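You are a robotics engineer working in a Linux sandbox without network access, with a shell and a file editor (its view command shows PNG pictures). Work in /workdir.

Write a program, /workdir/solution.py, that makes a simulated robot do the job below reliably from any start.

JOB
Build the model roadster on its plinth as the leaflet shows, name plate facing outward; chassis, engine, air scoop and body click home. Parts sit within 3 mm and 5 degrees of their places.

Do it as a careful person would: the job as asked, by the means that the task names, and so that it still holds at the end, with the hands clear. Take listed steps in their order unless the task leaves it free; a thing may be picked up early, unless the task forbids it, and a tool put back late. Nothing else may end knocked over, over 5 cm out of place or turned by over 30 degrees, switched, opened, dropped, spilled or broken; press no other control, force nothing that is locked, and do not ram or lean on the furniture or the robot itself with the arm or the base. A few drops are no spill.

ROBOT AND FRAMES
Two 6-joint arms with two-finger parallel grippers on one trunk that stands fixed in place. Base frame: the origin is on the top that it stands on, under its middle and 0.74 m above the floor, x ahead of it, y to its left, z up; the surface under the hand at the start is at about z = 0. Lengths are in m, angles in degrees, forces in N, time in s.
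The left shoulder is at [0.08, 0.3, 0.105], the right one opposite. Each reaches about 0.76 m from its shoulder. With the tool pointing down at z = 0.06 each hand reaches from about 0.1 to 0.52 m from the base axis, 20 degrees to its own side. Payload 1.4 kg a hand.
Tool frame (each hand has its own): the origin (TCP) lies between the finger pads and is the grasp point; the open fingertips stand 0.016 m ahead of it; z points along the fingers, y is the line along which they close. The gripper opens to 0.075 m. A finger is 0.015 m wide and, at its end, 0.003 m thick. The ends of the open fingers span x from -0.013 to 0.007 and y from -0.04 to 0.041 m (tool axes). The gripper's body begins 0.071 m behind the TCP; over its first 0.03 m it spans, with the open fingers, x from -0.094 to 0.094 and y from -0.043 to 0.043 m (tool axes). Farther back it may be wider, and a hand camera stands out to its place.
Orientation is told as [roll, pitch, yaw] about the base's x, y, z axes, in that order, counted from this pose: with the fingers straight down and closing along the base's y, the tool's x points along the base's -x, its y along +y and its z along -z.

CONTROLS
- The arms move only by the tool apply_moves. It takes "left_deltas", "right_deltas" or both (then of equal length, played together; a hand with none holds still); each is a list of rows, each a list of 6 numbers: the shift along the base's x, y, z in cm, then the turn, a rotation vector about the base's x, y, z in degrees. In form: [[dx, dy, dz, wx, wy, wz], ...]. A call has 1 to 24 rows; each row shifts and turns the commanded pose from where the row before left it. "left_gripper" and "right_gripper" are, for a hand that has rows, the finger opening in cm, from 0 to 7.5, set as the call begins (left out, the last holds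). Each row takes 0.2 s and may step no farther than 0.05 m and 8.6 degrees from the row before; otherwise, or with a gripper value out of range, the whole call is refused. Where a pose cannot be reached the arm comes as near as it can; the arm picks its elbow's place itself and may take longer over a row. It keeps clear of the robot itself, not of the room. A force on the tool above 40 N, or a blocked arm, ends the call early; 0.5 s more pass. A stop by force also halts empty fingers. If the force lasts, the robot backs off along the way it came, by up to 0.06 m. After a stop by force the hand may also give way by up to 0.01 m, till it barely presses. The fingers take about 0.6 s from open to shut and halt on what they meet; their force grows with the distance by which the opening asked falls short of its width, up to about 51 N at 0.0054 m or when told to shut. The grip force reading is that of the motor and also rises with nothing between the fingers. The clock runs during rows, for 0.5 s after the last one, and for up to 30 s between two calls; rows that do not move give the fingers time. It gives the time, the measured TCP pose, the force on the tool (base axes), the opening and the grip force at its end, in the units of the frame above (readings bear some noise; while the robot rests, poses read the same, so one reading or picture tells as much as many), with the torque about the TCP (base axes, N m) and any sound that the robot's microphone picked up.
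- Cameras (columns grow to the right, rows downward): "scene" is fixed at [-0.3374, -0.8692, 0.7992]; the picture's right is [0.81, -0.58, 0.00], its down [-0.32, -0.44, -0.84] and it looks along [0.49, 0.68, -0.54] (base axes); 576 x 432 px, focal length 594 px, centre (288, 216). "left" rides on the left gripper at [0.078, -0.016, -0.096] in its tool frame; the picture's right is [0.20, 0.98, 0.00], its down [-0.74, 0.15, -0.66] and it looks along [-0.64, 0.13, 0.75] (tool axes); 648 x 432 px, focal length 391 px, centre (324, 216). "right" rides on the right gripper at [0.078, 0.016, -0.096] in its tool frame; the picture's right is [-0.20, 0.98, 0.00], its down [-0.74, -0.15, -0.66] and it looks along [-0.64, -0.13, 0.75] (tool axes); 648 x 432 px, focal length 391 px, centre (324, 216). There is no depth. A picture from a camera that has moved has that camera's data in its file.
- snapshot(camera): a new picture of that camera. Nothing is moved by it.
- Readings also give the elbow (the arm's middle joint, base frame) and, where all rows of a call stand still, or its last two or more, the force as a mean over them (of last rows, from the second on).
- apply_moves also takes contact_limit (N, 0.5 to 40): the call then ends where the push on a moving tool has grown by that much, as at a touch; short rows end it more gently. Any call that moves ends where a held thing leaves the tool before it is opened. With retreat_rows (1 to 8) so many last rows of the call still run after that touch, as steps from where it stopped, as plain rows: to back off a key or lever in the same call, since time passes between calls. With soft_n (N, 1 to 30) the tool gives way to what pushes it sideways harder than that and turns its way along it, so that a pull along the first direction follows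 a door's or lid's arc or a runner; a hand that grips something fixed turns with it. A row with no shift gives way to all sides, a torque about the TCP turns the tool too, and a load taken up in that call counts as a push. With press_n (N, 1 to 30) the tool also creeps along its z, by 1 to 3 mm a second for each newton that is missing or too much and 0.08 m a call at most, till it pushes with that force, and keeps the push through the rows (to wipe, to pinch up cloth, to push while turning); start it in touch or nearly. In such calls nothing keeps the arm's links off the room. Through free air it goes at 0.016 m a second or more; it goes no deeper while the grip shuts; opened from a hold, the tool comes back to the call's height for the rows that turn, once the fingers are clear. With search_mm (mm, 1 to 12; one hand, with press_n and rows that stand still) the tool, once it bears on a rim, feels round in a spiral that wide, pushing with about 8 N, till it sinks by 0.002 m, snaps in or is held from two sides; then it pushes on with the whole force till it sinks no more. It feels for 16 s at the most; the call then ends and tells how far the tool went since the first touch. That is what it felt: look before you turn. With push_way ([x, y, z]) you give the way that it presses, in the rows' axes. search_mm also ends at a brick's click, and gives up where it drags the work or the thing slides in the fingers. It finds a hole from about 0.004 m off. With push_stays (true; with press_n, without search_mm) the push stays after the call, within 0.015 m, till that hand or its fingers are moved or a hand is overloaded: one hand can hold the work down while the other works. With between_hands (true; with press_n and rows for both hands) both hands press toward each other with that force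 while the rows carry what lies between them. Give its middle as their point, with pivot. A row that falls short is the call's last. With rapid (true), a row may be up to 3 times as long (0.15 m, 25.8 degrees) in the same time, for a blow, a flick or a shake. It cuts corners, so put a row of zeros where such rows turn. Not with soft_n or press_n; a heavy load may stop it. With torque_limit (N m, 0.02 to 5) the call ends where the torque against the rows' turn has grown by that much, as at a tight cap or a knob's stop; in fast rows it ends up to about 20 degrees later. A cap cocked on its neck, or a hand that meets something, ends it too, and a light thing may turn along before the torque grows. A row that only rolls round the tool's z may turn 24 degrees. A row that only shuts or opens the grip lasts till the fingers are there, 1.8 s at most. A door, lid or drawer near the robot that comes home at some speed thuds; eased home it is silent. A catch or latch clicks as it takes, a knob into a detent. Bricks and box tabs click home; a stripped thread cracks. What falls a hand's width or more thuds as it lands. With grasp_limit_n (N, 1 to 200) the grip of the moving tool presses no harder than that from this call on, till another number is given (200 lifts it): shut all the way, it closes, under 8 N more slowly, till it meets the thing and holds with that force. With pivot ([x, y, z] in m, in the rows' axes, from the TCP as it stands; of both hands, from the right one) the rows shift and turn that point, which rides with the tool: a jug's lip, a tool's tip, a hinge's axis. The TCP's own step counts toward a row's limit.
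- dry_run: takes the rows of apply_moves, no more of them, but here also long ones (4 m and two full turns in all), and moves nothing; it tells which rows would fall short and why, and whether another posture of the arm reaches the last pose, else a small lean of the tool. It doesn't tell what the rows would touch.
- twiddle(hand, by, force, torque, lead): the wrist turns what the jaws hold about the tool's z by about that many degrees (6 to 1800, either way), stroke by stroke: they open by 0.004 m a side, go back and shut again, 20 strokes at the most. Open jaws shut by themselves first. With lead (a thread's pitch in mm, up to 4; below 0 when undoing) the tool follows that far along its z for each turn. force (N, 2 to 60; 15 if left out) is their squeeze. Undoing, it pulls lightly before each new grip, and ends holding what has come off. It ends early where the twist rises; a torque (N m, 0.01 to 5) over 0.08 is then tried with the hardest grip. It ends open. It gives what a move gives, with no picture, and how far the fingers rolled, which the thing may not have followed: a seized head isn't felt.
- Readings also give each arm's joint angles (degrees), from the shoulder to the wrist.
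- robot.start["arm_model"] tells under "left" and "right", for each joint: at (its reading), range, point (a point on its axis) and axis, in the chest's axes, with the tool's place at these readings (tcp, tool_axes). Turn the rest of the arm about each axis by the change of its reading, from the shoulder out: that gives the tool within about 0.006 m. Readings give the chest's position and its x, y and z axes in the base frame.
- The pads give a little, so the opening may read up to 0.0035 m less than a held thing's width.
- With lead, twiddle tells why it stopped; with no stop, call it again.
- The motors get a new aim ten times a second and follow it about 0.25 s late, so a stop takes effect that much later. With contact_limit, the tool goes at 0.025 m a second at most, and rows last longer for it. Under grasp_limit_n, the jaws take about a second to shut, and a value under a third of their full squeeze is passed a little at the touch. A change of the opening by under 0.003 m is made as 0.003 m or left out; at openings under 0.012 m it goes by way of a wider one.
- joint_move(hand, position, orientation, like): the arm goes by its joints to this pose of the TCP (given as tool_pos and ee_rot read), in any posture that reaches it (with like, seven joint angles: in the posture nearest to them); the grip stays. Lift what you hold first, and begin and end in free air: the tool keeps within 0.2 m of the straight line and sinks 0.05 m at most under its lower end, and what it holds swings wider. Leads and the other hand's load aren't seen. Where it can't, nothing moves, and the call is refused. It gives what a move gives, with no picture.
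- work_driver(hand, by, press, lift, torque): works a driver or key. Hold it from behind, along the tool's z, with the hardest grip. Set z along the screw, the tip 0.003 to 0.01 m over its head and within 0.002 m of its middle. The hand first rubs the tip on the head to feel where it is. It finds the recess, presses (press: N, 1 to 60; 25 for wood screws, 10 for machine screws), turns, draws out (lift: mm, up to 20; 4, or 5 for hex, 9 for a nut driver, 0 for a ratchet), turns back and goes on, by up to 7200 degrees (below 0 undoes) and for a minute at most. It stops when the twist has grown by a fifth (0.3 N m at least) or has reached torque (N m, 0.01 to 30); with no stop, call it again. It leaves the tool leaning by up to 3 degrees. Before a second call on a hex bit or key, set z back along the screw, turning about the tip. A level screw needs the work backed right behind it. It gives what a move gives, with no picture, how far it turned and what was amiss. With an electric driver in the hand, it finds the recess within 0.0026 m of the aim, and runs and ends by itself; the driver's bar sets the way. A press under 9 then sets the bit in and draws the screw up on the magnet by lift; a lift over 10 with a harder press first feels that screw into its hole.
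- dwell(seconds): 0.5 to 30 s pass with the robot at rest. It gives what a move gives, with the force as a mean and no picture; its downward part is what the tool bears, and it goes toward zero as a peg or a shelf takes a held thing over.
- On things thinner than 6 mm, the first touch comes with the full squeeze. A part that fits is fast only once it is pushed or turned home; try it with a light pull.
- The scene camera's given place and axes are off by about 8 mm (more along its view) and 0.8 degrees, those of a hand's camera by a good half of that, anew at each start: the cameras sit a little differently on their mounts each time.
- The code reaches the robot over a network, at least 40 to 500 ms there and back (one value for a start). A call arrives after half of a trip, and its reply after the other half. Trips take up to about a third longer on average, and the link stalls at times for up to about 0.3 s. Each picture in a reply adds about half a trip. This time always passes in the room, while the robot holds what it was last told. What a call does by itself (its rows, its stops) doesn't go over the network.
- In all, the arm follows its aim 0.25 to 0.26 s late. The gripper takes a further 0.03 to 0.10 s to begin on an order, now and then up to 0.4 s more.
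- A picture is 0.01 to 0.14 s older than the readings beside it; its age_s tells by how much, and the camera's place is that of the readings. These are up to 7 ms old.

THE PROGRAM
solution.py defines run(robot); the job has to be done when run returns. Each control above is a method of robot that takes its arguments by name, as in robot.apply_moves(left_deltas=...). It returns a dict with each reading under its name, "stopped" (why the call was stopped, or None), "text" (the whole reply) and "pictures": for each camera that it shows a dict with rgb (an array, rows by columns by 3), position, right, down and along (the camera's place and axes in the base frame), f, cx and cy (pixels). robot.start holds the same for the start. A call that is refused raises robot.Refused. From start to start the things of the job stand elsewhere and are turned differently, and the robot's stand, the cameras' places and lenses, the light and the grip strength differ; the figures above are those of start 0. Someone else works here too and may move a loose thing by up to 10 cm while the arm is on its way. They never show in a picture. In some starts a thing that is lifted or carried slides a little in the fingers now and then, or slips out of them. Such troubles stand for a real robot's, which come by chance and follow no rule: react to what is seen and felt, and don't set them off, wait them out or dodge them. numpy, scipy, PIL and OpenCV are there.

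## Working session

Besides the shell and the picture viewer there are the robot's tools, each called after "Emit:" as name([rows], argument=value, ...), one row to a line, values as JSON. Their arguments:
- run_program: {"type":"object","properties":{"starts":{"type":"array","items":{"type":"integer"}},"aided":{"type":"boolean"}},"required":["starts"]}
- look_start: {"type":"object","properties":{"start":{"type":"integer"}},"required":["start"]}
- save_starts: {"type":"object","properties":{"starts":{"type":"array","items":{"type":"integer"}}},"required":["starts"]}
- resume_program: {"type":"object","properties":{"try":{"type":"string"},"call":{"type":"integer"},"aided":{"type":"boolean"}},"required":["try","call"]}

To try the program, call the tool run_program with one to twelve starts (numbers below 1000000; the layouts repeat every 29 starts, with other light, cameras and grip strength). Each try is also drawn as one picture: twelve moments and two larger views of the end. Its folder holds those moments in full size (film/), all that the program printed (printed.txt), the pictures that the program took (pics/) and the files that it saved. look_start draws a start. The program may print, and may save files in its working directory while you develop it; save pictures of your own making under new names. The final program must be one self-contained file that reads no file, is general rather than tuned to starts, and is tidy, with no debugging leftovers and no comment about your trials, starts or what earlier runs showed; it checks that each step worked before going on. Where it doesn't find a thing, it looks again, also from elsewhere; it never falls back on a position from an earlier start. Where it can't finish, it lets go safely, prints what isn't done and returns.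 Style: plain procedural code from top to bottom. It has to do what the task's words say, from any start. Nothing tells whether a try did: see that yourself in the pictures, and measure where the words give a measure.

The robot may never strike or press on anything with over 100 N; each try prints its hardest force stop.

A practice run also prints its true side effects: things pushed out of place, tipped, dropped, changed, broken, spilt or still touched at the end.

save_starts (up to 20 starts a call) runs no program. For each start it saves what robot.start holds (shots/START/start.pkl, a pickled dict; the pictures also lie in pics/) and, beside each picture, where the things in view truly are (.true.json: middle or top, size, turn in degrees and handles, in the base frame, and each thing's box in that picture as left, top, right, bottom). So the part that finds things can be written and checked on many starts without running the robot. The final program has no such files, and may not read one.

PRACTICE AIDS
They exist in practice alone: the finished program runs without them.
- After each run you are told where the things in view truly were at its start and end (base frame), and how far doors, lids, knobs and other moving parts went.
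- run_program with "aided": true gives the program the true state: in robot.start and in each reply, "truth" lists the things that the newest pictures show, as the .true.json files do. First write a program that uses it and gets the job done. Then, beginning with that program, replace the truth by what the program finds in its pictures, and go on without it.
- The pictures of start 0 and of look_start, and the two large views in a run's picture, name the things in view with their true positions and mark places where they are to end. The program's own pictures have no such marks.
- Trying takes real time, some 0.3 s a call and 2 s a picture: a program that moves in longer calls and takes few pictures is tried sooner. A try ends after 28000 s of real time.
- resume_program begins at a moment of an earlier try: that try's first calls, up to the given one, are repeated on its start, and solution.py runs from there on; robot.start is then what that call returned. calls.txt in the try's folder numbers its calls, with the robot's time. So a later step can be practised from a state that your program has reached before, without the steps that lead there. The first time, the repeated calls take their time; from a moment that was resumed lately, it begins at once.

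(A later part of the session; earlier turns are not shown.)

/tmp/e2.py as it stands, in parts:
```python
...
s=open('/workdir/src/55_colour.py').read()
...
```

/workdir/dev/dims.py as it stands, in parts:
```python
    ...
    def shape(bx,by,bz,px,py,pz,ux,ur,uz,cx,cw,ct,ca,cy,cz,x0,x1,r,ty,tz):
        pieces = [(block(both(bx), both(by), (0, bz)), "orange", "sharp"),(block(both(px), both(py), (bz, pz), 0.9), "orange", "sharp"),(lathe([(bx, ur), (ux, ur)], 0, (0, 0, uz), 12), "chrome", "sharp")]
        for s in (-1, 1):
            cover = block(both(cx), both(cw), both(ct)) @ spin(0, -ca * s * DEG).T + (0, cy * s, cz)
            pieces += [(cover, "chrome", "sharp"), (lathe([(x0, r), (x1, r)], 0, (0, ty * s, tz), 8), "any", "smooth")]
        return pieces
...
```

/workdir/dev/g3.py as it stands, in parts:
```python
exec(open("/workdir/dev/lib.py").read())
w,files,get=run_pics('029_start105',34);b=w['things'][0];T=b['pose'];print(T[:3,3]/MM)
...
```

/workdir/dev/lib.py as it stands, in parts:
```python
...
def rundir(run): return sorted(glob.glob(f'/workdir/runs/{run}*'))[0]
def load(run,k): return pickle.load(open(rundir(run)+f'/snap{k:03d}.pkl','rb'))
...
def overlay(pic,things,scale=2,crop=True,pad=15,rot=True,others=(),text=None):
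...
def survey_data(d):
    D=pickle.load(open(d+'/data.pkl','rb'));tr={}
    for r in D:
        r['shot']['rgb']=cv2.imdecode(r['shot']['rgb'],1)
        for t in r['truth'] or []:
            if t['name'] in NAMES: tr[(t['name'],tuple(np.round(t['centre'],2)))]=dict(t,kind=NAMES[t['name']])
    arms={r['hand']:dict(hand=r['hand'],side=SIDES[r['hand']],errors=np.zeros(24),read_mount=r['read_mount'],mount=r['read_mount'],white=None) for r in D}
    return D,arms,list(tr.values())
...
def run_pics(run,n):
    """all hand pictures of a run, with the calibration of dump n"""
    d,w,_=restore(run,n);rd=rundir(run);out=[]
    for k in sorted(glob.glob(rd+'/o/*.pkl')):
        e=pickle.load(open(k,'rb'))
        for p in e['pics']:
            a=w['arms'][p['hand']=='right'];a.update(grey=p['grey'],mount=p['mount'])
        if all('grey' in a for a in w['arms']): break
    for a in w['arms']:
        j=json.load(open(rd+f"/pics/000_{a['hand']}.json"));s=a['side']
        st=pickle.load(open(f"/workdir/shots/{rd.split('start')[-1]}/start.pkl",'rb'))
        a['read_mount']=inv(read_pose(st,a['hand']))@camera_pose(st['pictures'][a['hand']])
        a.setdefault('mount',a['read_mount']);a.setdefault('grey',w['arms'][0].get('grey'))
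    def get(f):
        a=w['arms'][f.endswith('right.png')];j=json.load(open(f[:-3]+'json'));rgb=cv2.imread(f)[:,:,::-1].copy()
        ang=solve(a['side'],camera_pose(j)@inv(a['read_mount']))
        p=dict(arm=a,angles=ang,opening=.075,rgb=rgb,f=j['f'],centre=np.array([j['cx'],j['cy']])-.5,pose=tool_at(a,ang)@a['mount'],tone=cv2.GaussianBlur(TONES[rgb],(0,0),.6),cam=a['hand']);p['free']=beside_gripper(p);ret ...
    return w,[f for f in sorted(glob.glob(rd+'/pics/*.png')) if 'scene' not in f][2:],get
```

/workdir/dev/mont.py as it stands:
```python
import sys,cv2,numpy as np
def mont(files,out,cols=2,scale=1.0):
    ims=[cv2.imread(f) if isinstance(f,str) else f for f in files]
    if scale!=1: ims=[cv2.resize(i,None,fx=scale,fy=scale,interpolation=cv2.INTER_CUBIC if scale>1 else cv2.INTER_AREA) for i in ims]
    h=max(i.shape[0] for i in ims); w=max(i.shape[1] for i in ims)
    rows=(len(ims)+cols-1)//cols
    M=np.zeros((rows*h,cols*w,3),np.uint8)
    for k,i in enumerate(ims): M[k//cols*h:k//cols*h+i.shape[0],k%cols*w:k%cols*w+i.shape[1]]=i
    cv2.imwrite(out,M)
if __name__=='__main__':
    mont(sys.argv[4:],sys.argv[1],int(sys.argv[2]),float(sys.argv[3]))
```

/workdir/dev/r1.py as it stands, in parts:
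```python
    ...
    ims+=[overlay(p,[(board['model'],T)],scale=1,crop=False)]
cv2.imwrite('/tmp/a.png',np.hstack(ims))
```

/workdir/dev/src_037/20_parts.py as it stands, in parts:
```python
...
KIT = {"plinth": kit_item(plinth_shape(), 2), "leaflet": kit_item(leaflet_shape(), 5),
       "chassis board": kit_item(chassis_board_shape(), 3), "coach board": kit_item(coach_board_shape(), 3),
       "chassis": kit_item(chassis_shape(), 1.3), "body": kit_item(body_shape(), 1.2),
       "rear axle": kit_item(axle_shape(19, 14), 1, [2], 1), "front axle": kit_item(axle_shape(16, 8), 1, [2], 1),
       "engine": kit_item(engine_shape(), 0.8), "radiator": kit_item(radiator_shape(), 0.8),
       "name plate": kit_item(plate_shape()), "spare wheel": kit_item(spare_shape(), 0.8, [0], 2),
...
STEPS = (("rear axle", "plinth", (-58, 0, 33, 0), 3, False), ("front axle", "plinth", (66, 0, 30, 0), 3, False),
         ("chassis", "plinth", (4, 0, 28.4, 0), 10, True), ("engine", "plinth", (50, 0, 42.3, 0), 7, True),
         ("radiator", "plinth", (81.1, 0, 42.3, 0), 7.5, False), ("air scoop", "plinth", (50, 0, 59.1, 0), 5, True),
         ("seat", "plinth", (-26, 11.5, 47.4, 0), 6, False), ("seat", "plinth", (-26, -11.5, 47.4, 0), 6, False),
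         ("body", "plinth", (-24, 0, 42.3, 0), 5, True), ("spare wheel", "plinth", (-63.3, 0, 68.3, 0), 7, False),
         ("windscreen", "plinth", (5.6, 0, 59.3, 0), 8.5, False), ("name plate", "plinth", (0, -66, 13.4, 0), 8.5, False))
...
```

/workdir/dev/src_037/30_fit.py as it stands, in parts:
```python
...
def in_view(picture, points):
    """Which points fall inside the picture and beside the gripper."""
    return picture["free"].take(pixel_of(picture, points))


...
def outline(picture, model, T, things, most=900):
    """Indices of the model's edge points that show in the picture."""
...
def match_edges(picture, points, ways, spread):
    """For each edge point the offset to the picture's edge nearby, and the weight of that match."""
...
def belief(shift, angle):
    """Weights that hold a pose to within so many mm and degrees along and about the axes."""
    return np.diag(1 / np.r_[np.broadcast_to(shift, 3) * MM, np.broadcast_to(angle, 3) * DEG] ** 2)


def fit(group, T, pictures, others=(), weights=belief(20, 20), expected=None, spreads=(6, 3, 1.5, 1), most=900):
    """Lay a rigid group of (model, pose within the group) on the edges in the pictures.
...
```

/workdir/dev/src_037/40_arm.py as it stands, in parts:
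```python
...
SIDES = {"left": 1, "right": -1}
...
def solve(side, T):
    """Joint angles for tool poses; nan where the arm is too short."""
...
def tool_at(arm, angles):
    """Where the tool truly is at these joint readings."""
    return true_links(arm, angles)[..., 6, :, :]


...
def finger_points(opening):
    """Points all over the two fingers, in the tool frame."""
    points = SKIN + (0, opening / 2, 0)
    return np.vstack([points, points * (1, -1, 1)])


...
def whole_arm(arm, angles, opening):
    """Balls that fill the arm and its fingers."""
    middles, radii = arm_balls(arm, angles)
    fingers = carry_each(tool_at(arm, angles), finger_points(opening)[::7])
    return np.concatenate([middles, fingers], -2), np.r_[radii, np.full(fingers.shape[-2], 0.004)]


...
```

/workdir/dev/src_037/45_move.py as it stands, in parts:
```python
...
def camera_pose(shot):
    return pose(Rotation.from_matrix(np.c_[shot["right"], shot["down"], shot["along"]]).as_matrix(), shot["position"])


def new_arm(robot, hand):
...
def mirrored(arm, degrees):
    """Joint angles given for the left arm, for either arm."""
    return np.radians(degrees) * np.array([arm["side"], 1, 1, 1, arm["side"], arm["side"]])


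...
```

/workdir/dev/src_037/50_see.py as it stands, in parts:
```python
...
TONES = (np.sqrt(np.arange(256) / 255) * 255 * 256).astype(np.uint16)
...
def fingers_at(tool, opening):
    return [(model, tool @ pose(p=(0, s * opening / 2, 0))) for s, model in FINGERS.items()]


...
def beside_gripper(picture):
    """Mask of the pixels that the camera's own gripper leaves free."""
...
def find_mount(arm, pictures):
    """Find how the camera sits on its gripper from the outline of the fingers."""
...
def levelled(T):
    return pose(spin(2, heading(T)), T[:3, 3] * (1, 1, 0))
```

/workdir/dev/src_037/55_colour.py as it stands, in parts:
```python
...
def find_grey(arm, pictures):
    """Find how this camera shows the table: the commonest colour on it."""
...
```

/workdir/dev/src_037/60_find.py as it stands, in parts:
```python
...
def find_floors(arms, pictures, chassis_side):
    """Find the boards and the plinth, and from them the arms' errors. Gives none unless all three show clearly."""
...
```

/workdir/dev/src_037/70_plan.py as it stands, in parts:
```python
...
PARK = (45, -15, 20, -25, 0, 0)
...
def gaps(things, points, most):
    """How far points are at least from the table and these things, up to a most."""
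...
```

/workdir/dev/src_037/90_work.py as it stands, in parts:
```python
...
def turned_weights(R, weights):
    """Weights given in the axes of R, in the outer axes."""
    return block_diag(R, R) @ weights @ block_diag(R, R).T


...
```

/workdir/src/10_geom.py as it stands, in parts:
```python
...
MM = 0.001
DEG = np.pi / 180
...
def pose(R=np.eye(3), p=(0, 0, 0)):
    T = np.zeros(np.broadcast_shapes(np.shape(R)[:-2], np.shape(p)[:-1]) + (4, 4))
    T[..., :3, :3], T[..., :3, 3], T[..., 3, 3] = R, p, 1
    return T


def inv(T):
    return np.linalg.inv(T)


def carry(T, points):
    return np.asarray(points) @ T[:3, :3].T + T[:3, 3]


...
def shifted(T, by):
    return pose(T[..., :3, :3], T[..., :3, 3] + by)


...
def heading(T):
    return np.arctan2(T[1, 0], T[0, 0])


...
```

```bash
cd /workdir/dev; cat > replay.py <<'E'
exec(open("/workdir/dev/lib.py").read())
class FR:
    pass
def replay(run):
    rd=rundir(run);st=pickle.load(open(f"/workdir/shots/{rd.split('start')[-1]}/start.pkl",'rb'))
    r=FR();r.start=st;arms=[new_arm(r,h) for h in SIDES]
    fs=[f for f in sorted(glob.glob(rd+'/pics/*.png'),key=lambda f:int(os.path.basename(f).split('_')[0])) if 'scene' not in f][2:]
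    def get(f,opening=.075):
        a=arms[f.endswith('right.png')];j=json.load(open(f[:-3]+'json'));rgb=cv2.imread(f)[:,:,::-1].copy()
        ang=solve(a['side'],camera_pose(j)@inv(a['read_mount']))
        p=dict(arm=a,angles=ang,opening=opening,rgb=rgb,f=j['f'],centre=np.array([j['cx'],j['cy']])-.5,pose=tool_at(a,ang)@a['mount'],tone=cv2.GaussianBlur(TONES[rgb],(0,0),.6),cam=a['hand'],name=os.path.basename(f))
        if opening is None:
            own=dict(p,pose=a['mount'],free=np.ones(rgb.shape[:2],bool));own['free'][300:]=False;sc=[]
            os_=np.arange(0,76,1.5)*MM
            for o in os_:
                F=fingers_at(np.eye(4),o);w=[]
                for m,T in F:
                    i=outline(own,m,T,F,150);w+=list(match_edges(own,carry(T,m['edge'][i]),m['way'][i],2)[1])
                sc.append(np.mean(w))
            p['opening']=os_[np.argmax(sc)]
        p['free']=beside_gripper(p);return p
    pics=[get(f) for f in fs[:16]]
    for a in arms:
        own=[p for p in pics if p['arm'] is a];find_mount(a,own);find_grey(a,own)
    floors=find_floors(arms,pics,1) or find_floors(arms,pics,-1)
    world=dict(arms=arms,things=floors,plinth=floors[2],in_vain=[])
    for a in arms: a['angles']=mirrored(a,PARK)
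    return world,fs[16:],get
E
cat > /tmp/t.py <<'E'
exec(open("/workdir/dev/replay.py").read())
run=sys.argv[1]
w,fs,get=replay(run);P=w['plinth']['pose'];print(P[:3,3]/MM,heading(P)/DEG)
L=[pose(p=np.array(s[2][:3])*MM) for s in STEPS]
for f in fs:
    p=get(f,None)
    if in_view(p,carry(P,KIT['plinth']['spot'][:200])).mean()<.2: continue
    best=None
    for group in ([(KIT['plinth'],np.eye(4))],[(KIT['plinth'],np.eye(4)),(KIT['chassis'],L[2])]):
        fits=[fit(group,shifted(P,(x*MM,y*MM,0)),[p],(),belief((3,3,1),(.5,.5,1.5)),P,(4,2,1),200) for x,y in ((0,0),(3,0),(-3,0),(0,3),(0,-3))]
        T,fo,_=max(fits,key=lambda o:o[1])
        if best is None or fo>best[1]: best=(T,fo,group)
    T,fo,group=best
    if fo<.4: print(p['name'],'--',round(fo,2));continue
    P=levelled(T);out=[]
    for k in (0,1):
        m=KIT[STEPS[k][0]];oth=[(a,T@b) for a,b in group]
        fits=[fit([(m,np.eye(4))],T@L[k]@pose(p=(0,y*MM,0)),[p],oth,turned_weights(T[:3,:3],belief((.3,5,.3),.3)),None,(2,1),300) for y in (-6,-3,0,3,6)]
        A,fa,fm=max(fits,key=lambda o:o[1]);n=len(outline(p,m,A,oth+[(m,A)],300))
        out.append(f"{(inv(T)@A)[1,3]/MM:5.1f} ({fa:.2f},{n:3d})" if fa>.5 and n>20 else ' '*16)
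    print(p['name'].ljust(14),len(group),round(fo,2),round(p['opening']/MM),'rear',out[0],'front',out[1],flush=True)
E
(python /tmp/t.py 037_start131 > /tmp/131.txt 2>&1 &  python /tmp/t.py 037_start137 > /tmp/137.txt 2>&1; wait); cat /tmp/131.txt
```

```text
[321.301  56.051   0.024] 166.20221731392982
058_left.png   1 0.7 75 rear                  front                 
075_left.png   1 0.7 4 rear                  front                 
077_left.png   1 0.68 4 rear                  front                 
090_left.png   1 0.67 15 rear  -0.6 (0.76,236) front                 
095_left.png   1 0.7 75 rear   2.6 (0.80,215) front                 
115_left.png   1 0.68 4 rear  -0.4 (0.72,252) front                 
117_left.png   1 0.66 4 rear  -0.4 (0.72,252) front   3.2 (0.58,204)
130_left.png   1 0.65 15 rear  -0.5 (0.73,253) front  -0.6 (0.76,248)
138_left.png   1 0.69 75 rear   2.3 (0.79,215) front   1.5 (0.74,211)
157_left.png   1 0.52 50 rear                  front                 
159_left.png   2 0.53 50 rear  -7.0 (0.62,107) front                 
198_left.png   2 0.67 33 rear   0.0 (0.70,120) front  -0.4 (0.58, 84)
202_left.png   2 0.67 33 rear  -0.0 (0.74,105) front  -0.4 (0.65,103)
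227_left.png   1 0.88 75 rear                  front                 
262_right.png  2 0.64 75 rear  -1.6 (0.82,135) front  -0.5 (0.75, 65)
283_left.png   2 0.67 28 rear  -1.3 (0.75,139) front  -0.7 (0.66,187)
285_left.png   2 0.65 28 rear  -1.3 (0.72,140) front  -0.7 (0.67,183)
298_left.png   2 0.66 39 rear  -1.0 (0.71,171) front  -0.9 (0.73,187)
308_left.png   2 0.67 75 rear   0.5 (0.79,147) front   0.5 (0.76,135)
310_left.png   2 0.7 75 rear  -0.1 (0.81,158) front  -0.3 (0.80,147)
314_left.png   2 0.66 75 rear  -0.6 (0.72,178) front  -0.8 (0.73,139)
316_left.png   2 0.65 75 rear  -1.0 (0.77,121) front  -1.1 (0.71,149)
319_left.png   2 0.66 75 rear  -0.5 (0.76,204) front  -0.8 (0.70,187)
334_right.png  2 0.67 75 rear  -0.5 (0.75,185) front                 
336_right.png  2 0.65 75 rear  -0.8 (0.74,193) front  -0.8 (0.70,195)
339_right.png  2 0.62 75 rear  -1.7 (0.88,185) front  -1.4 (0.72,134)
366_left.png   2 0.64 14 rear  -0.8 (0.82, 49) front  -0.8 (0.70,192)
368_left.png   2 0.67 14 rear  -0.8 (0.84, 30) front  -0.9 (0.73,193)
389_right.png  2 0.65 75 rear  -1.3 (0.73,146) front  -1.5 (0.50, 37)
409_right.png  2 0.58 6 rear  -1.3 (0.55,109) front  -1.1 (0.54, 86)
413_right.png  2 0.63 6 rear  -1.1 (0.67,128) front                 
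417_right.png  2 0.62 6 rear  -1.0 (0.68,176) front  -1.1 (0.60, 92)
419_right.png  2 0.65 6 rear  -0.9 (0.69,164) front  -1.2 (0.58, 78)
430_right.png  2 0.62 16 rear  -1.1 (0.69,128) front  -1.2 (0.54, 83)
449_right.png  2 0.61 6 rear                  front  -0.8 (0.62,124)
459_right.png  2 0.58 75 rear  -1.6 (0.79,143) front  -1.5 (0.70,151)
491_left.png   2 0.64 6 rear  -0.7 (0.62,162) front  -0.5 (0.69,192)
494_left.png   2 0.62 6 rear  -0.7 (0.71,152) front  -0.5 (0.71,173)
496_left.png   2 0.62 6 rear  -0.8 (0.73,132) front  -0.5 (0.73,168)
498_left.png   2 0.63 6 rear  -0.8 (0.76,133) front  -0.4 (0.71,163)
510_left.png   2 0.63 16 rear  -0.7 (0.67,161) front  -0.5 (0.71,182)
512_left.png   2 0.6 75 rear  -0.4 (0.62,168) front                 
514_left.png   2 0.57 75 rear  -0.3 (0.67,160) front  -0.6 (0.68,137)
516_left.png   2 0.58 75 rear  -0.7 (0.71,140) front  -0.8 (0.75, 40)
518_left.png   2 0.57 75 rear  -0.4 (0.64,169) front                 
523_right.png  2 0.63 75 rear  -1.2 (0.75,139) front  -0.8 (0.65, 87)
546_right.png  2 0.44 57 rear                  front                 
550_right.png  2 0.48 57 rear                  front  -1.3 (0.54,191)
554_right.png  2 0.49 57 rear                  front                 
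556_right.png  2 0.49 57 rear                  front  -0.9 (0.51,176)
580_right.png  1 0.58 50 rear   0.3 (0.57,196) front                 
590_right.png  1 0.61 28 rear   0.0 (0.55,189) front                 
594_right.png  1 0.52 28 rear  -0.7 (0.55,247) front                 
596_right.png  2 0.53 28 rear                  front                 
606_right.png  1 0.58 36 rear  -0.7 (0.59,249) front                 
610_right.png  2 0.65 75 rear  -1.6 (0.55, 24) front  -1.9 (0.85, 34)
619_right.png  1 0.53 24 rear  -0.4 (0.80,168) front  -1.1 (0.54,223)
629_right.png  2 0.5 3 rear  -0.8 (0.64,161) front  -1.8 (0.63,111)
632_right.png -- 0.4
635_left.png   1 0.56 75 rear  -0.4 (0.54,253) front                 
638_right.png  2 0.41 3 rear                  front                 
640_left.png   1 0.59 75 rear  -0.5 (0.56,251) front  -7.5 (0.72, 28)
648_right.png  2 0.44 3 rear  -0.9 (0.57,142) front                 
650_left.png   1 0.61 75 rear  -0.7 (0.59,252) front  -1.2 (0.62,199)
661_right.png  2 0.46 15 rear  -1.0 (0.58,132) front  -1.2 (0.62, 83)
671_right.png  1 0.75 75 rear   2.3 (0.54, 56) front                 
688_right.png  1 0.72 75 rear                  front                 
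708_right.png  1 0.73 75 rear                  front                 
732_right.png  2 0.46 3 rear  -0.7 (0.67,165) front  -0.8 (0.77,109)
734_left.png   1 0.59 75 rear   1.7 (0.61,197) front   0.0 (0.58,190)
736_right.png  2 0.42 3 rear  -0.4 (0.70, 82) front  -2.6 (0.56, 63)
738_left.png   1 0.53 75 rear   2.2 (0.61,180) front                 
748_right.png -- 0.35
750_left.png   1 0.55 75 rear   2.5 (0.60,169) front                 
758_right.png  2 0.44 15 rear  -1.3 (0.65, 31) front   4.9 (0.69,167)
762_left.png   2 0.57 75 rear   0.9 (0.69,174) front   5.2 (0.63,111)
764_left.png   1 0.48 75 rear                  front   5.5 (0.76, 63)
766_left.png   1 0.53 75 rear  -1.0 (0.54,256) front   4.9 (0.59,255)
768_left.png   1 0.55 75 rear  -0.4 (0.61,238) front   6.1 (0.64, 92)
770_left.png   1 0.51 75 rear  -0.3 (0.52,269) front                 
772_left.png   2 0.45 75 rear   2.8 (0.52,140) front                 
774_left.png   2 0.48 75 rear  -0.0 (0.60,155) front                 
777_left.png   1 0.52 75 rear   0.9 (0.53,248) front   5.5 (0.53, 97)
780_right.png  2 0.46 75 rear                  front                 
```

```bash
cd /workdir; cat /tmp/137.txt; python - <<'E'
import cv2,numpy as np
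fs=['732_right','734_left','736_right','738_left','748_right','750_left','758_right','762_left','764_left']
ims=[cv2.rotate(cv2.imread(f'runs/037_start131/pics/{f}.png'),cv2.ROTATE_180) for f in fs]
ims=[(255*(i/255.)**.7).astype(np.uint8) for i in ims]
for i,f in zip(ims,fs): cv2.putText(i,f,(5,20),0,.7,(0,255,255),2)
cv2.imwrite('/tmp/b.png',np.vstack([np.hstack(ims[k:k+3]) for k in (0,3,6)]))
E
```

```text
[354.947 -42.888   0.016] 4.158359830095264
065_left.png   1 0.65 75 rear                  front                 
067_left.png   1 0.62 26 rear                  front                 
079_left.png   1 0.65 4 rear                  front                 
082_left.png   1 0.61 4 rear                  front                 
084_left.png   1 0.64 4 rear                  front                 
096_left.png   1 0.63 16 rear   0.8 (0.73,245) front                 
100_left.png   1 0.63 75 rear   2.5 (0.59,172) front                 
111_left.png   1 0.6 26 rear                  front                 
121_left.png   1 0.62 4 rear  -2.2 (0.73,152) front                 
125_left.png   1 0.64 4 rear                  front                 
127_left.png   1 0.61 4 rear                  front                 
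140_left.png   1 0.63 15 rear   1.4 (0.68, 84) front   1.2 (0.67,249)
144_right.png  1 0.6 75 rear   0.7 (0.57,235) front   1.6 (0.68,245)
149_left.png   1 0.62 75 rear   0.3 (0.71,231) front   0.6 (0.61,245)
151_left.png   1 0.67 75 rear                  front   0.5 (0.63,232)
158_left.png   1 0.79 75 rear  -1.5 (0.86,117) front                 
174_left.png   1 0.46 50 rear                  front                 
177_left.png   1 0.47 50 rear                  front                 
203_left.png   2 0.6 56 rear                  front  -1.3 (0.70,139)
214_left.png   1 0.66 34 rear                  front  -1.2 (0.62,197)
218_left.png   2 0.6 34 rear                  front   1.3 (0.62,175)
221_left.png   2 0.56 34 rear                  front   1.0 (0.50,156)
239_left.png   2 0.65 75 rear  -0.4 (0.72,137) front  -1.1 (0.82, 72)
245_left.png   2 0.59 75 rear   0.3 (0.67, 22) front   1.3 (0.69,185)
247_left.png   1 0.67 75 rear   0.6 (0.58,250) front   1.4 (0.76, 58)
250_left.png   2 0.55 75 rear  -0.2 (0.75,168) front   0.7 (0.68,142)
255_left.png   1 0.67 75 rear  -1.7 (0.74, 73) front  -1.8 (0.75,135)
258_right.png  2 0.63 75 rear   1.9 (0.77,187) front                 
260_right.png  2 0.59 75 rear   1.4 (0.75,162) front   2.0 (0.71,140)
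264_right.png  2 0.6 75 rear   0.8 (0.69,157) front   1.5 (0.69,164)
267_right.png  2 0.54 75 rear   0.6 (0.68,167) front   8.6 (0.75, 40)
269_right.png  2 0.58 75 rear   0.7 (0.65,190) front   1.3 (0.72,173)
285_left.png   2 0.6 75 rear  -0.2 (0.75,133) front  -2.2 (0.65,115)
322_left.png   1 0.56 75 rear   0.4 (0.68,252) front                 
325_left.png   2 0.62 75 rear                  front  -1.3 (0.79,113)
345_left.png   2 0.61 21 rear                  front  -1.5 (0.69,123)
354_left.png   2 0.66 75 rear   0.2 (0.72,136) front  -0.9 (0.81, 50)
363_left.png   1 0.64 75 rear                  front   0.2 (0.65,241)
379_left.png   2 0.59 21 rear   0.9 (0.80, 56) front   1.0 (0.61, 79)
388_left.png   2 0.61 21 rear   0.4 (0.79, 56) front   0.3 (0.60, 88)
390_right.png  2 0.57 75 rear                  front   1.4 (0.72,152)
400_left.png   2 0.59 75 rear   0.3 (0.66,210) front   0.9 (0.62,116)
404_right.png  2 0.54 75 rear                  front   1.8 (0.58,147)
406_right.png  2 0.56 75 rear                  front   1.4 (0.66,148)
410_left.png   2 0.6 32 rear   0.9 (0.84, 66) front  -0.0 (0.62, 73)
420_left.png   2 0.49 21 rear   9.7 (0.76, 54) front                 
438_left.png   1 0.44 75 rear                  front                 
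474_left.png -- 0.34
478_left.png -- 0.25
480_left.png -- 0.23
483_left.png -- 0.29
488_left.png   1 0.43 75 rear                  front                 
491_right.png -- 0.19
493_right.png -- 0.17
497_right.png -- 0.14
499_right.png -- 0.21
502_right.png -- 0.22
507_right.png -- 0.22
533_left.png   1 0.42 21 rear                  front                 
535_left.png   2 0.41 21 rear                  front                 
548_left.png -- 0.22
552_right.png -- 0.3
557_left.png -- 0.23
562_right.png -- 0.21
564_right.png -- 0.3
568_left.png -- 0.25
579_left.png -- 0.24
582_left.png -- 0.25
585_left.png -- 0.28
611_right.png -- 0.32
632_right.png -- 0.25
647_left.png -- 0.26
656_right.png -- 0.33
658_right.png -- 0.22
667_right.png -- 0.22
671_right.png -- 0.26
674_right.png -- 0.29
676_right.png -- 0.3
678_right.png -- 0.29
691_right.png -- 0.29
695_left.png -- 0.24
697_left.png -- 0.33
701_right.png -- 0.31
706_left.png -- 0.27
708_left.png -- 0.25
712_right.png -- 0.23
714_right.png -- 0.21
716_right.png -- 0.27
719_left.png -- 0.3
721_left.png -- 0.33
727_left.png   1 0.41 75 rear                  front                 
731_left.png -- 0.27
733_left.png -- 0.28
736_left.png -- 0.35
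740_left.png   2 0.45 75 rear                  front                 
743_right.png -- 0.2
745_right.png -- 0.21
749_right.png -- 0.21
751_right.png -- 0.19
754_right.png -- 0.24
759_right.png -- 0.31
771_left.png   1 0.47 75 rear                  front                 
790_left.png   1 0.47 28 rear                  front                 
800_left.png -- 0.37
840_left.png -- 0.4
844_left.png   2 0.44 50 rear                  front                 
853_left.png   1 0.44 28 rear                  front                 
894_left.png -- 0.26
896_left.png -- 0.24
898_left.png -- 0.33
907_right.png -- 0.32
941_right.png -- 0.22
945_left.png -- 0.25
948_right.png -- 0.22
950_right.png -- 0.2
952_right.png -- 0.2
956_left.png -- 0.28
963_right.png -- 0.28
966_right.png -- 0.2
969_right.png -- 0.35
979_right.png -- 0.39
983_right.png -- 0.14
991_right.png -- 0.15
997_right.png -- 0.15
1004_right.png 1 0.43 57 rear                  front                 
1020_left.png -- 0.3
1022_left.png -- 0.29
1025_left.png -- 0.32
1029_left.png  1 0.44 75 rear                  front   2.3 (0.54,189)
1032_right.png -- 0.21
1034_right.png -- 0.24
1038_right.png -- 0.19
1040_right.png -- 0.24
1043_right.png -- 0.24
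1048_right.png -- 0.35
1052_left.png -- 0.28
1054_left.png -- 0.24
1057_right.png -- 0.21
1059_right.png -- 0.26
1061_right.png -- 0.25
1071_right.png -- 0.37
1078_left.png -- 0.22
1088_left.png -- 0.37
1092_left.png -- 0.25
1095_left.png -- 0.26
1098_left.png -- 0.26
1101_left.png -- 0.27
1126_right.png 2 0.43 75 rear                  front                 
1145_right.png -- 0.4
1148_right.png -- 0.4
1161_right.png 1 0.45 36 rear                  front                 
1165_left.png -- 0.27
1173_right.png -- 0.27
1175_right.png -- 0.31
1182_right.png -- 0.31
1190_left.png  1 0.41 75 rear                  front                 
1192_right.png -- 0.36
1194_left.png -- 0.37
1201_right.png -- 0.35
1204_left.png -- 0.38
1214_right.png -- 0.34
1217_left.png -- 0.31
1224_right.png -- 0.38
1237_right.png -- 0.19
1239_left.png -- 0.37
1241_right.png -- 0.2
1243_left.png  2 0.4 75 rear                  front                 
1249_right.png -- 0.16
1251_left.png -- 0.35
1260_right.png -- 0.2
1263_right.png -- 0.21
1265_right.png -- 0.22
1267_right.png -- 0.21
1269_right.png -- 0.2
1271_right.png -- 0.22
1273_right.png -- 0.25
1277_left.png -- 0.35
```

View /tmp/b.png

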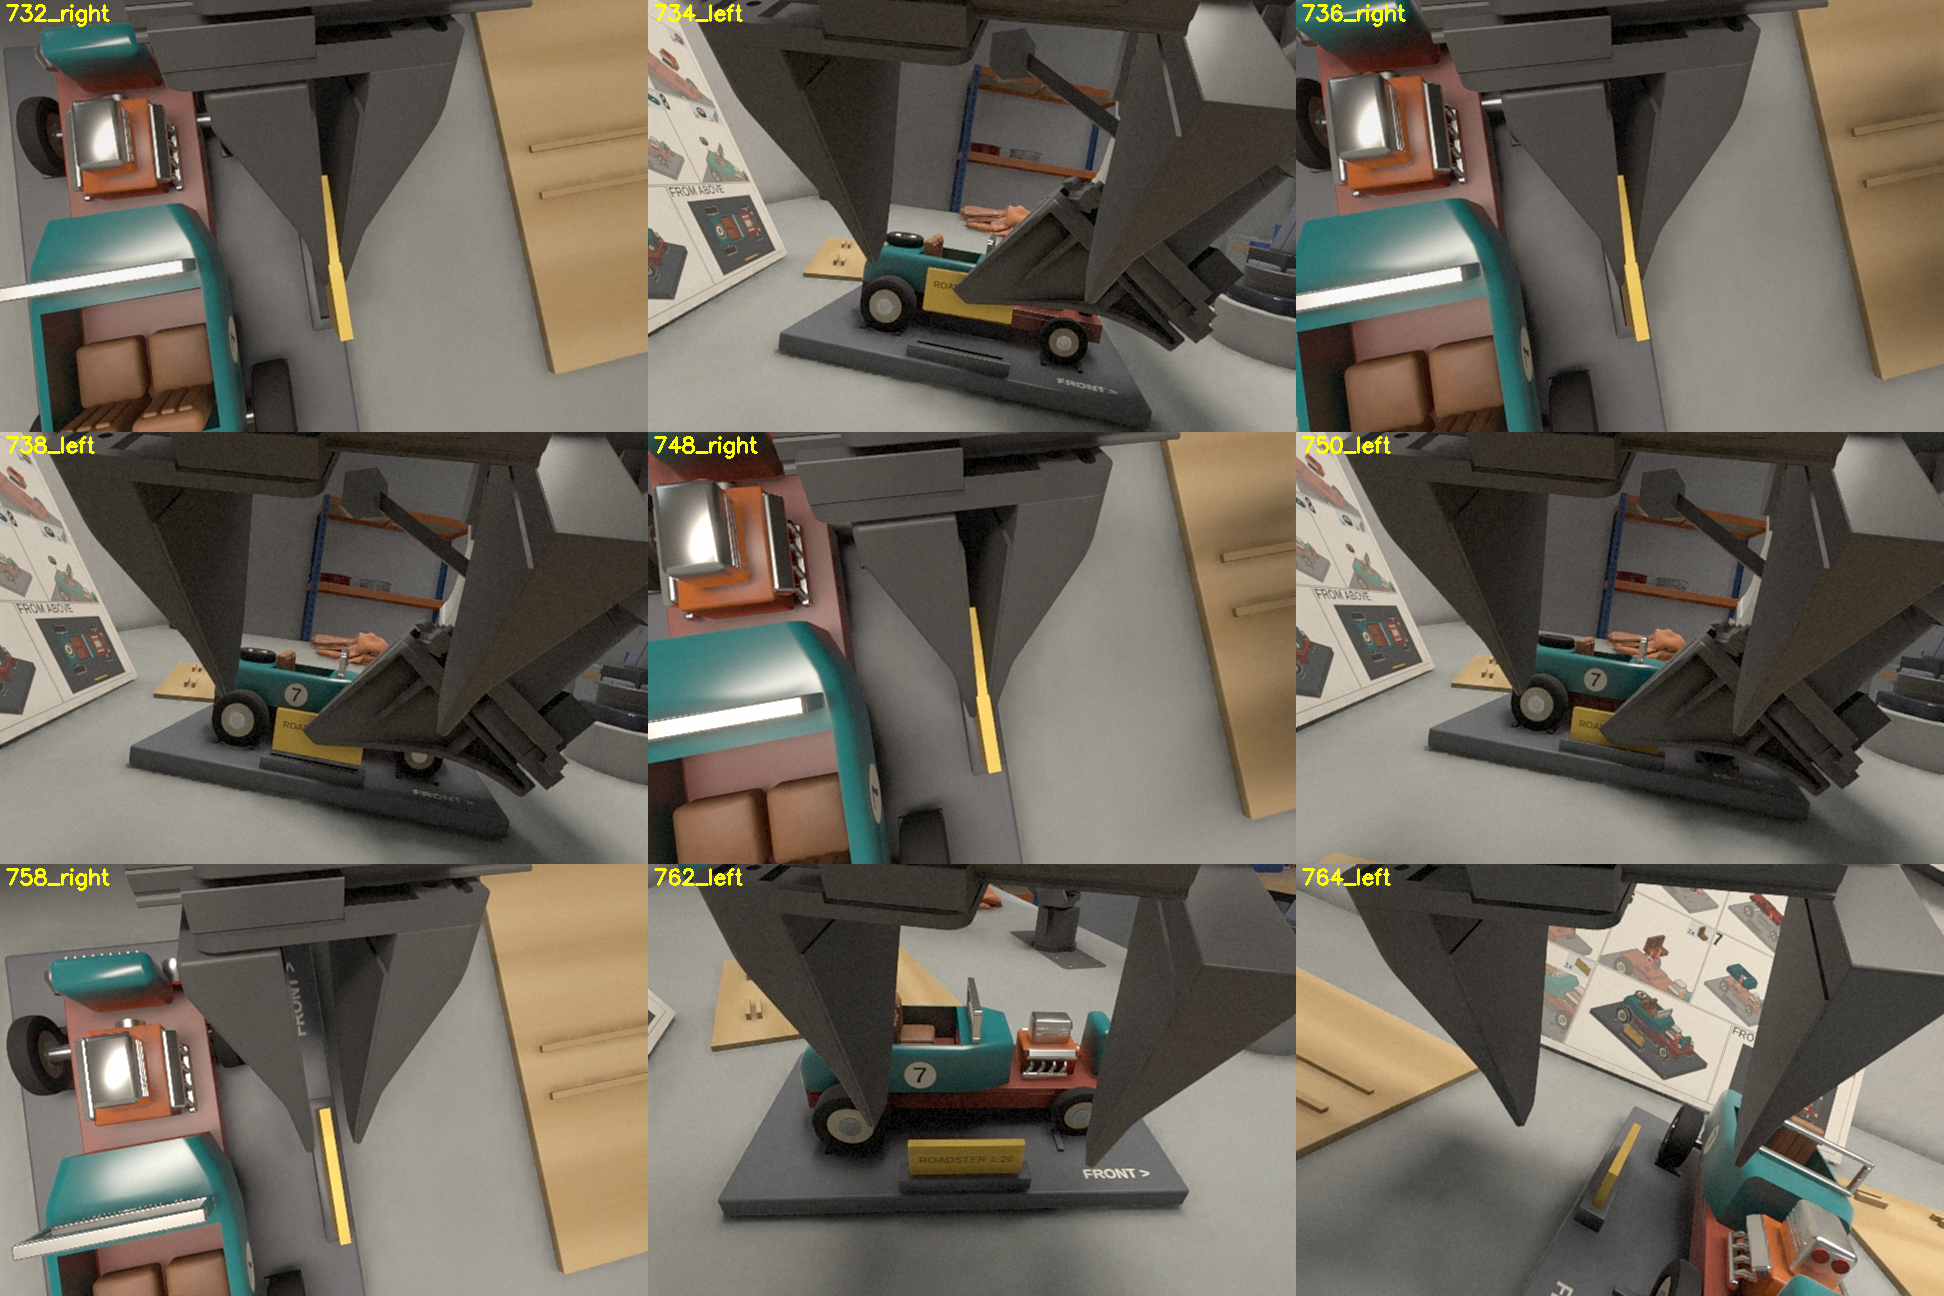

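```bash
cd /workdir/dev; cat > /tmp/t2.py <<'E'
exec(open("/workdir/dev/replay.py").read())
w,fs,get=replay('037_start131');P=w['plinth']['pose']
L=[pose(p=np.array(s[2][:3])*MM) for s in STEPS]
group=[(KIT['plinth'],np.eye(4))]+[(KIT[s[0]],l) for s,l in zip(STEPS[:11],L)]
ims=[]
for n in ('732','736','748','758','738','750'):
    f=[f for f in fs if os.path.basename(f).startswith(n)][0];p=get(f,None)
    fits=[fit(group,shifted(P,(x*MM,y*MM,0)),[p],(),belief((3,3,1),(.5,.5,1.5)),P,(4,2,1),200) for x,y in ((0,0),(3,0),(-3,0),(0,3),(0,-3))]
    T,fo,_=max(fits,key=lambda o:o[1])
    tool=inv(T)@tool_at(p['arm'],p['angles'])
    if p['cam']=='right':
        print(n,round(fo,2),p['opening'],tool[:3,3]/MM,tool[:3,2],tool[:3,1],[round(gaps([(KIT['front axle'],L[1])],carry(tool,finger_points(o*MM)),.02).min()/MM,1) for o in (3,10,14,16)],[round(gaps([(KIT['front axle'],L[1])],whole_arm(p['arm'],p['angles'][None],.014)[0][0]@inv(T)[:3,:3].T+inv(T)[:3,3],.2).min()/MM,1)])
        last=tool;ims.append(overlay(p,[(m,T@l) for m,l in group]+fingers_at(T@tool,p['opening']),2,False))
        if n=='748': t748=tool
        if n=='736': t736=tool
    else: ims.append(overlay(p,[(m,T@l) for m,l in group[:3]]+fingers_at(T@(t736 if n=='738' else t748),.003),2,False))
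cv2.imwrite('/tmp/a.png',np.vstack([np.hstack([ims[2][:,:1000],ims[3][:,:1000]]),np.hstack([ims[4][:,150:1150],ims[5][:,150:1150]])]))
E
python /tmp/t2.py; sed -n 97,160p ../src/40_arm.py; cd ..; python - <<'E'
import cv2,numpy as np,glob,os
fs=sorted(glob.glob('runs/037_start137/pics/*.png'),key=lambda f:int(os.path.basename(f).split('_')[0]))
fs=[f for f in fs if 376<int(os.path.basename(f).split('_')[0])<500][:20]
ims=[cv2.resize(cv2.rotate(cv2.imread(f),cv2.ROTATE_180),None,fx=.72,fy=.72,interpolation=cv2.INTER_AREA) for f in fs]
ims=[(255*(i/255.)**.7).astype(np.uint8) for i in ims]
for i,f in zip(ims,fs): cv2.putText(i,os.path.basename(f),(5,20),0,.7,(0,255,255),2)
ims+=[0*ims[0]]*20
cv2.imwrite('/tmp/b.png',np.vstack([np.hstack(ims[k:k+4]) for k in range(0,len(fs),4)]))
E
```

```text
732 0.63 0.003 [  6.536 -67.039  69.042] [-0.594 -0.003 -0.804] [-0.011  1.     0.004] [np.float64(20.0), np.float64(19.4), np.float64(18.9), np.float64(18.8)] [np.float64(23.8)]
736 0.56 0.003 [  6.59  -66.363  49.634] [-0.605  0.018 -0.796] [0.007 1.    0.018] [np.float64(10.4), np.float64(7.3), np.float64(5.4), np.float64(4.4)] [np.float64(11.5)]
748 0.54 0.003 [  6.017 -65.585  38.957] [-0.608  0.004 -0.794] [-0.001  1.     0.006] [np.float64(6.0), np.float64(2.6), np.float64(0.9), np.float64(0.2)] [np.float64(8.5)]
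758 0.59 0.015 [ 29.644 -64.568  68.52 ] [-0.622 -0.007 -0.783] [-0.003  1.    -0.006] [np.float64(19.7), np.float64(19.3), np.float64(17.9), np.float64(17.2)] [np.float64(22.6)]
def arm_balls(arm, angles):
    """Middles and radii of balls that fill the arm from the gripper's body back."""
    balls = [(6, (x, y, -0.08), 0.012) for x in (-0.084, -0.04, 0.0) for y in both(0.034)]
    balls += [(6, (0.081, -0.016 * arm["side"], -0.102), 0.02), (6, (0.04, -0.01 * arm["side"], -0.112), 0.018),
              (6, (-0.044, 0, -0.105), 0.034), (6, (-0.044, 0, -0.14), 0.034), (4, (0, 0, 0), 0.04),
              (3, (0.05, 0, -0.074), 0.04), (3, (0.04, 0, -0.02), 0.035), (3, (0, 0, 0), 0.045)]
    balls += [(2, (x, 0, 0.06), 0.04) for x in (0.06, 0.12, 0.18)] + [(1, (0, 0, z), 0.045) for z in (0.264, 0.2, 0.13, 0.065, 0)]
    link, place, radius = map(np.array, zip(*balls))
    frames = true_links(arm, angles)[..., link, :, :]
    return np.einsum("...kij,kj->...ki", frames[..., :3, :3], place) + frames[..., :3, 3], radius


def finger_skin():
    """Points all over one finger, closest together at its tip."""
    z, near, far, a, b = np.array(FINGER[::-1], float).T
    points = []
    for level in (16, 13, 10, 6.5, 3, -1, -5, -10, -15, -21, -28, -36, -44, -52, -61, -70):
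        x0, x1, t0, t1 = (np.interp(level, z, v) for v in (near, far, a, b))
        for t in np.linspace(0, 1, int((x0 - x1) / (4 + (16 - level) / 8)) + 2):
            points += [(x0 + t * (x1 - x0), y, level) for y in (0.035 * (16 - level), t0 + t * (t1 - t0))]
    return np.array(points) * MM


SKIN = finger_skin()


def finger_points(opening):
    """Points all over the two fingers, in the tool frame."""
    points = SKIN + (0, opening / 2, 0)
    return np.vstack([points, points * (1, -1, 1)])


def off_line(points, a, b):
    """Distance of points from the stretch between a and b."""
    way, reach = np.subtract(b, a), points - a
    t = ((reach * way).sum(-1) / (way * way).sum(-1)).clip(0, 1)
    return np.linalg.norm(reach - t[..., None] * way, axis=-1)


def whole_arm(arm, angles, opening):
    """Balls that fill the arm and its fingers."""
    middles, radii = arm_balls(arm, angles)
    fingers = carry_each(tool_at(arm, angles), finger_points(opening)[::7])
    return np.concatenate([middles, fingers], -2), np.r_[radii, np.full(fingers.shape[-2], 0.004)]


def own_room(arm, angles, opening):
    """For each row of joint angles the gap between the hand and the robot's own upper arm, feet and mast."""
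    middles, radii = whole_arm(arm, angles, opening)
    hand, hand_radii = np.delete(middles, slice(14, 22), 1), np.delete(radii, slice(14, 22))
    upper, foot = true_links(arm, angles)[:, None, 1:3, :3, 3], shoulder(arm["side"])
    spare = np.min([off_line(hand, foot * (1, 1, 0), foot) - 0.068,
                    off_line(hand, upper[..., 0, :], upper[..., 1, :]) - 0.055,
                    off_line(np.abs(hand), (0.06, 0.2, 0), (0.06, 0.4, 0)) - 0.055,
                    off_line(hand, (0, 0, 0), (0, 0, 0.03)) - 0.07], 0)
    return np.minimum((spare - hand_radii).min(1), (off_line(middles, (0, 0, 0), (0, 0, 0.8)) - radii - 0.043).min(1))


def jacobian(arm, angles, point):
    """How each joint moves and turns what the tool holds at this point."""
    frames = true_links(arm, angles)
    axes = joint_axes(frames)
    return np.c_[np.cross(axes, point - frames[:6, :3, 3]), axes].T
```

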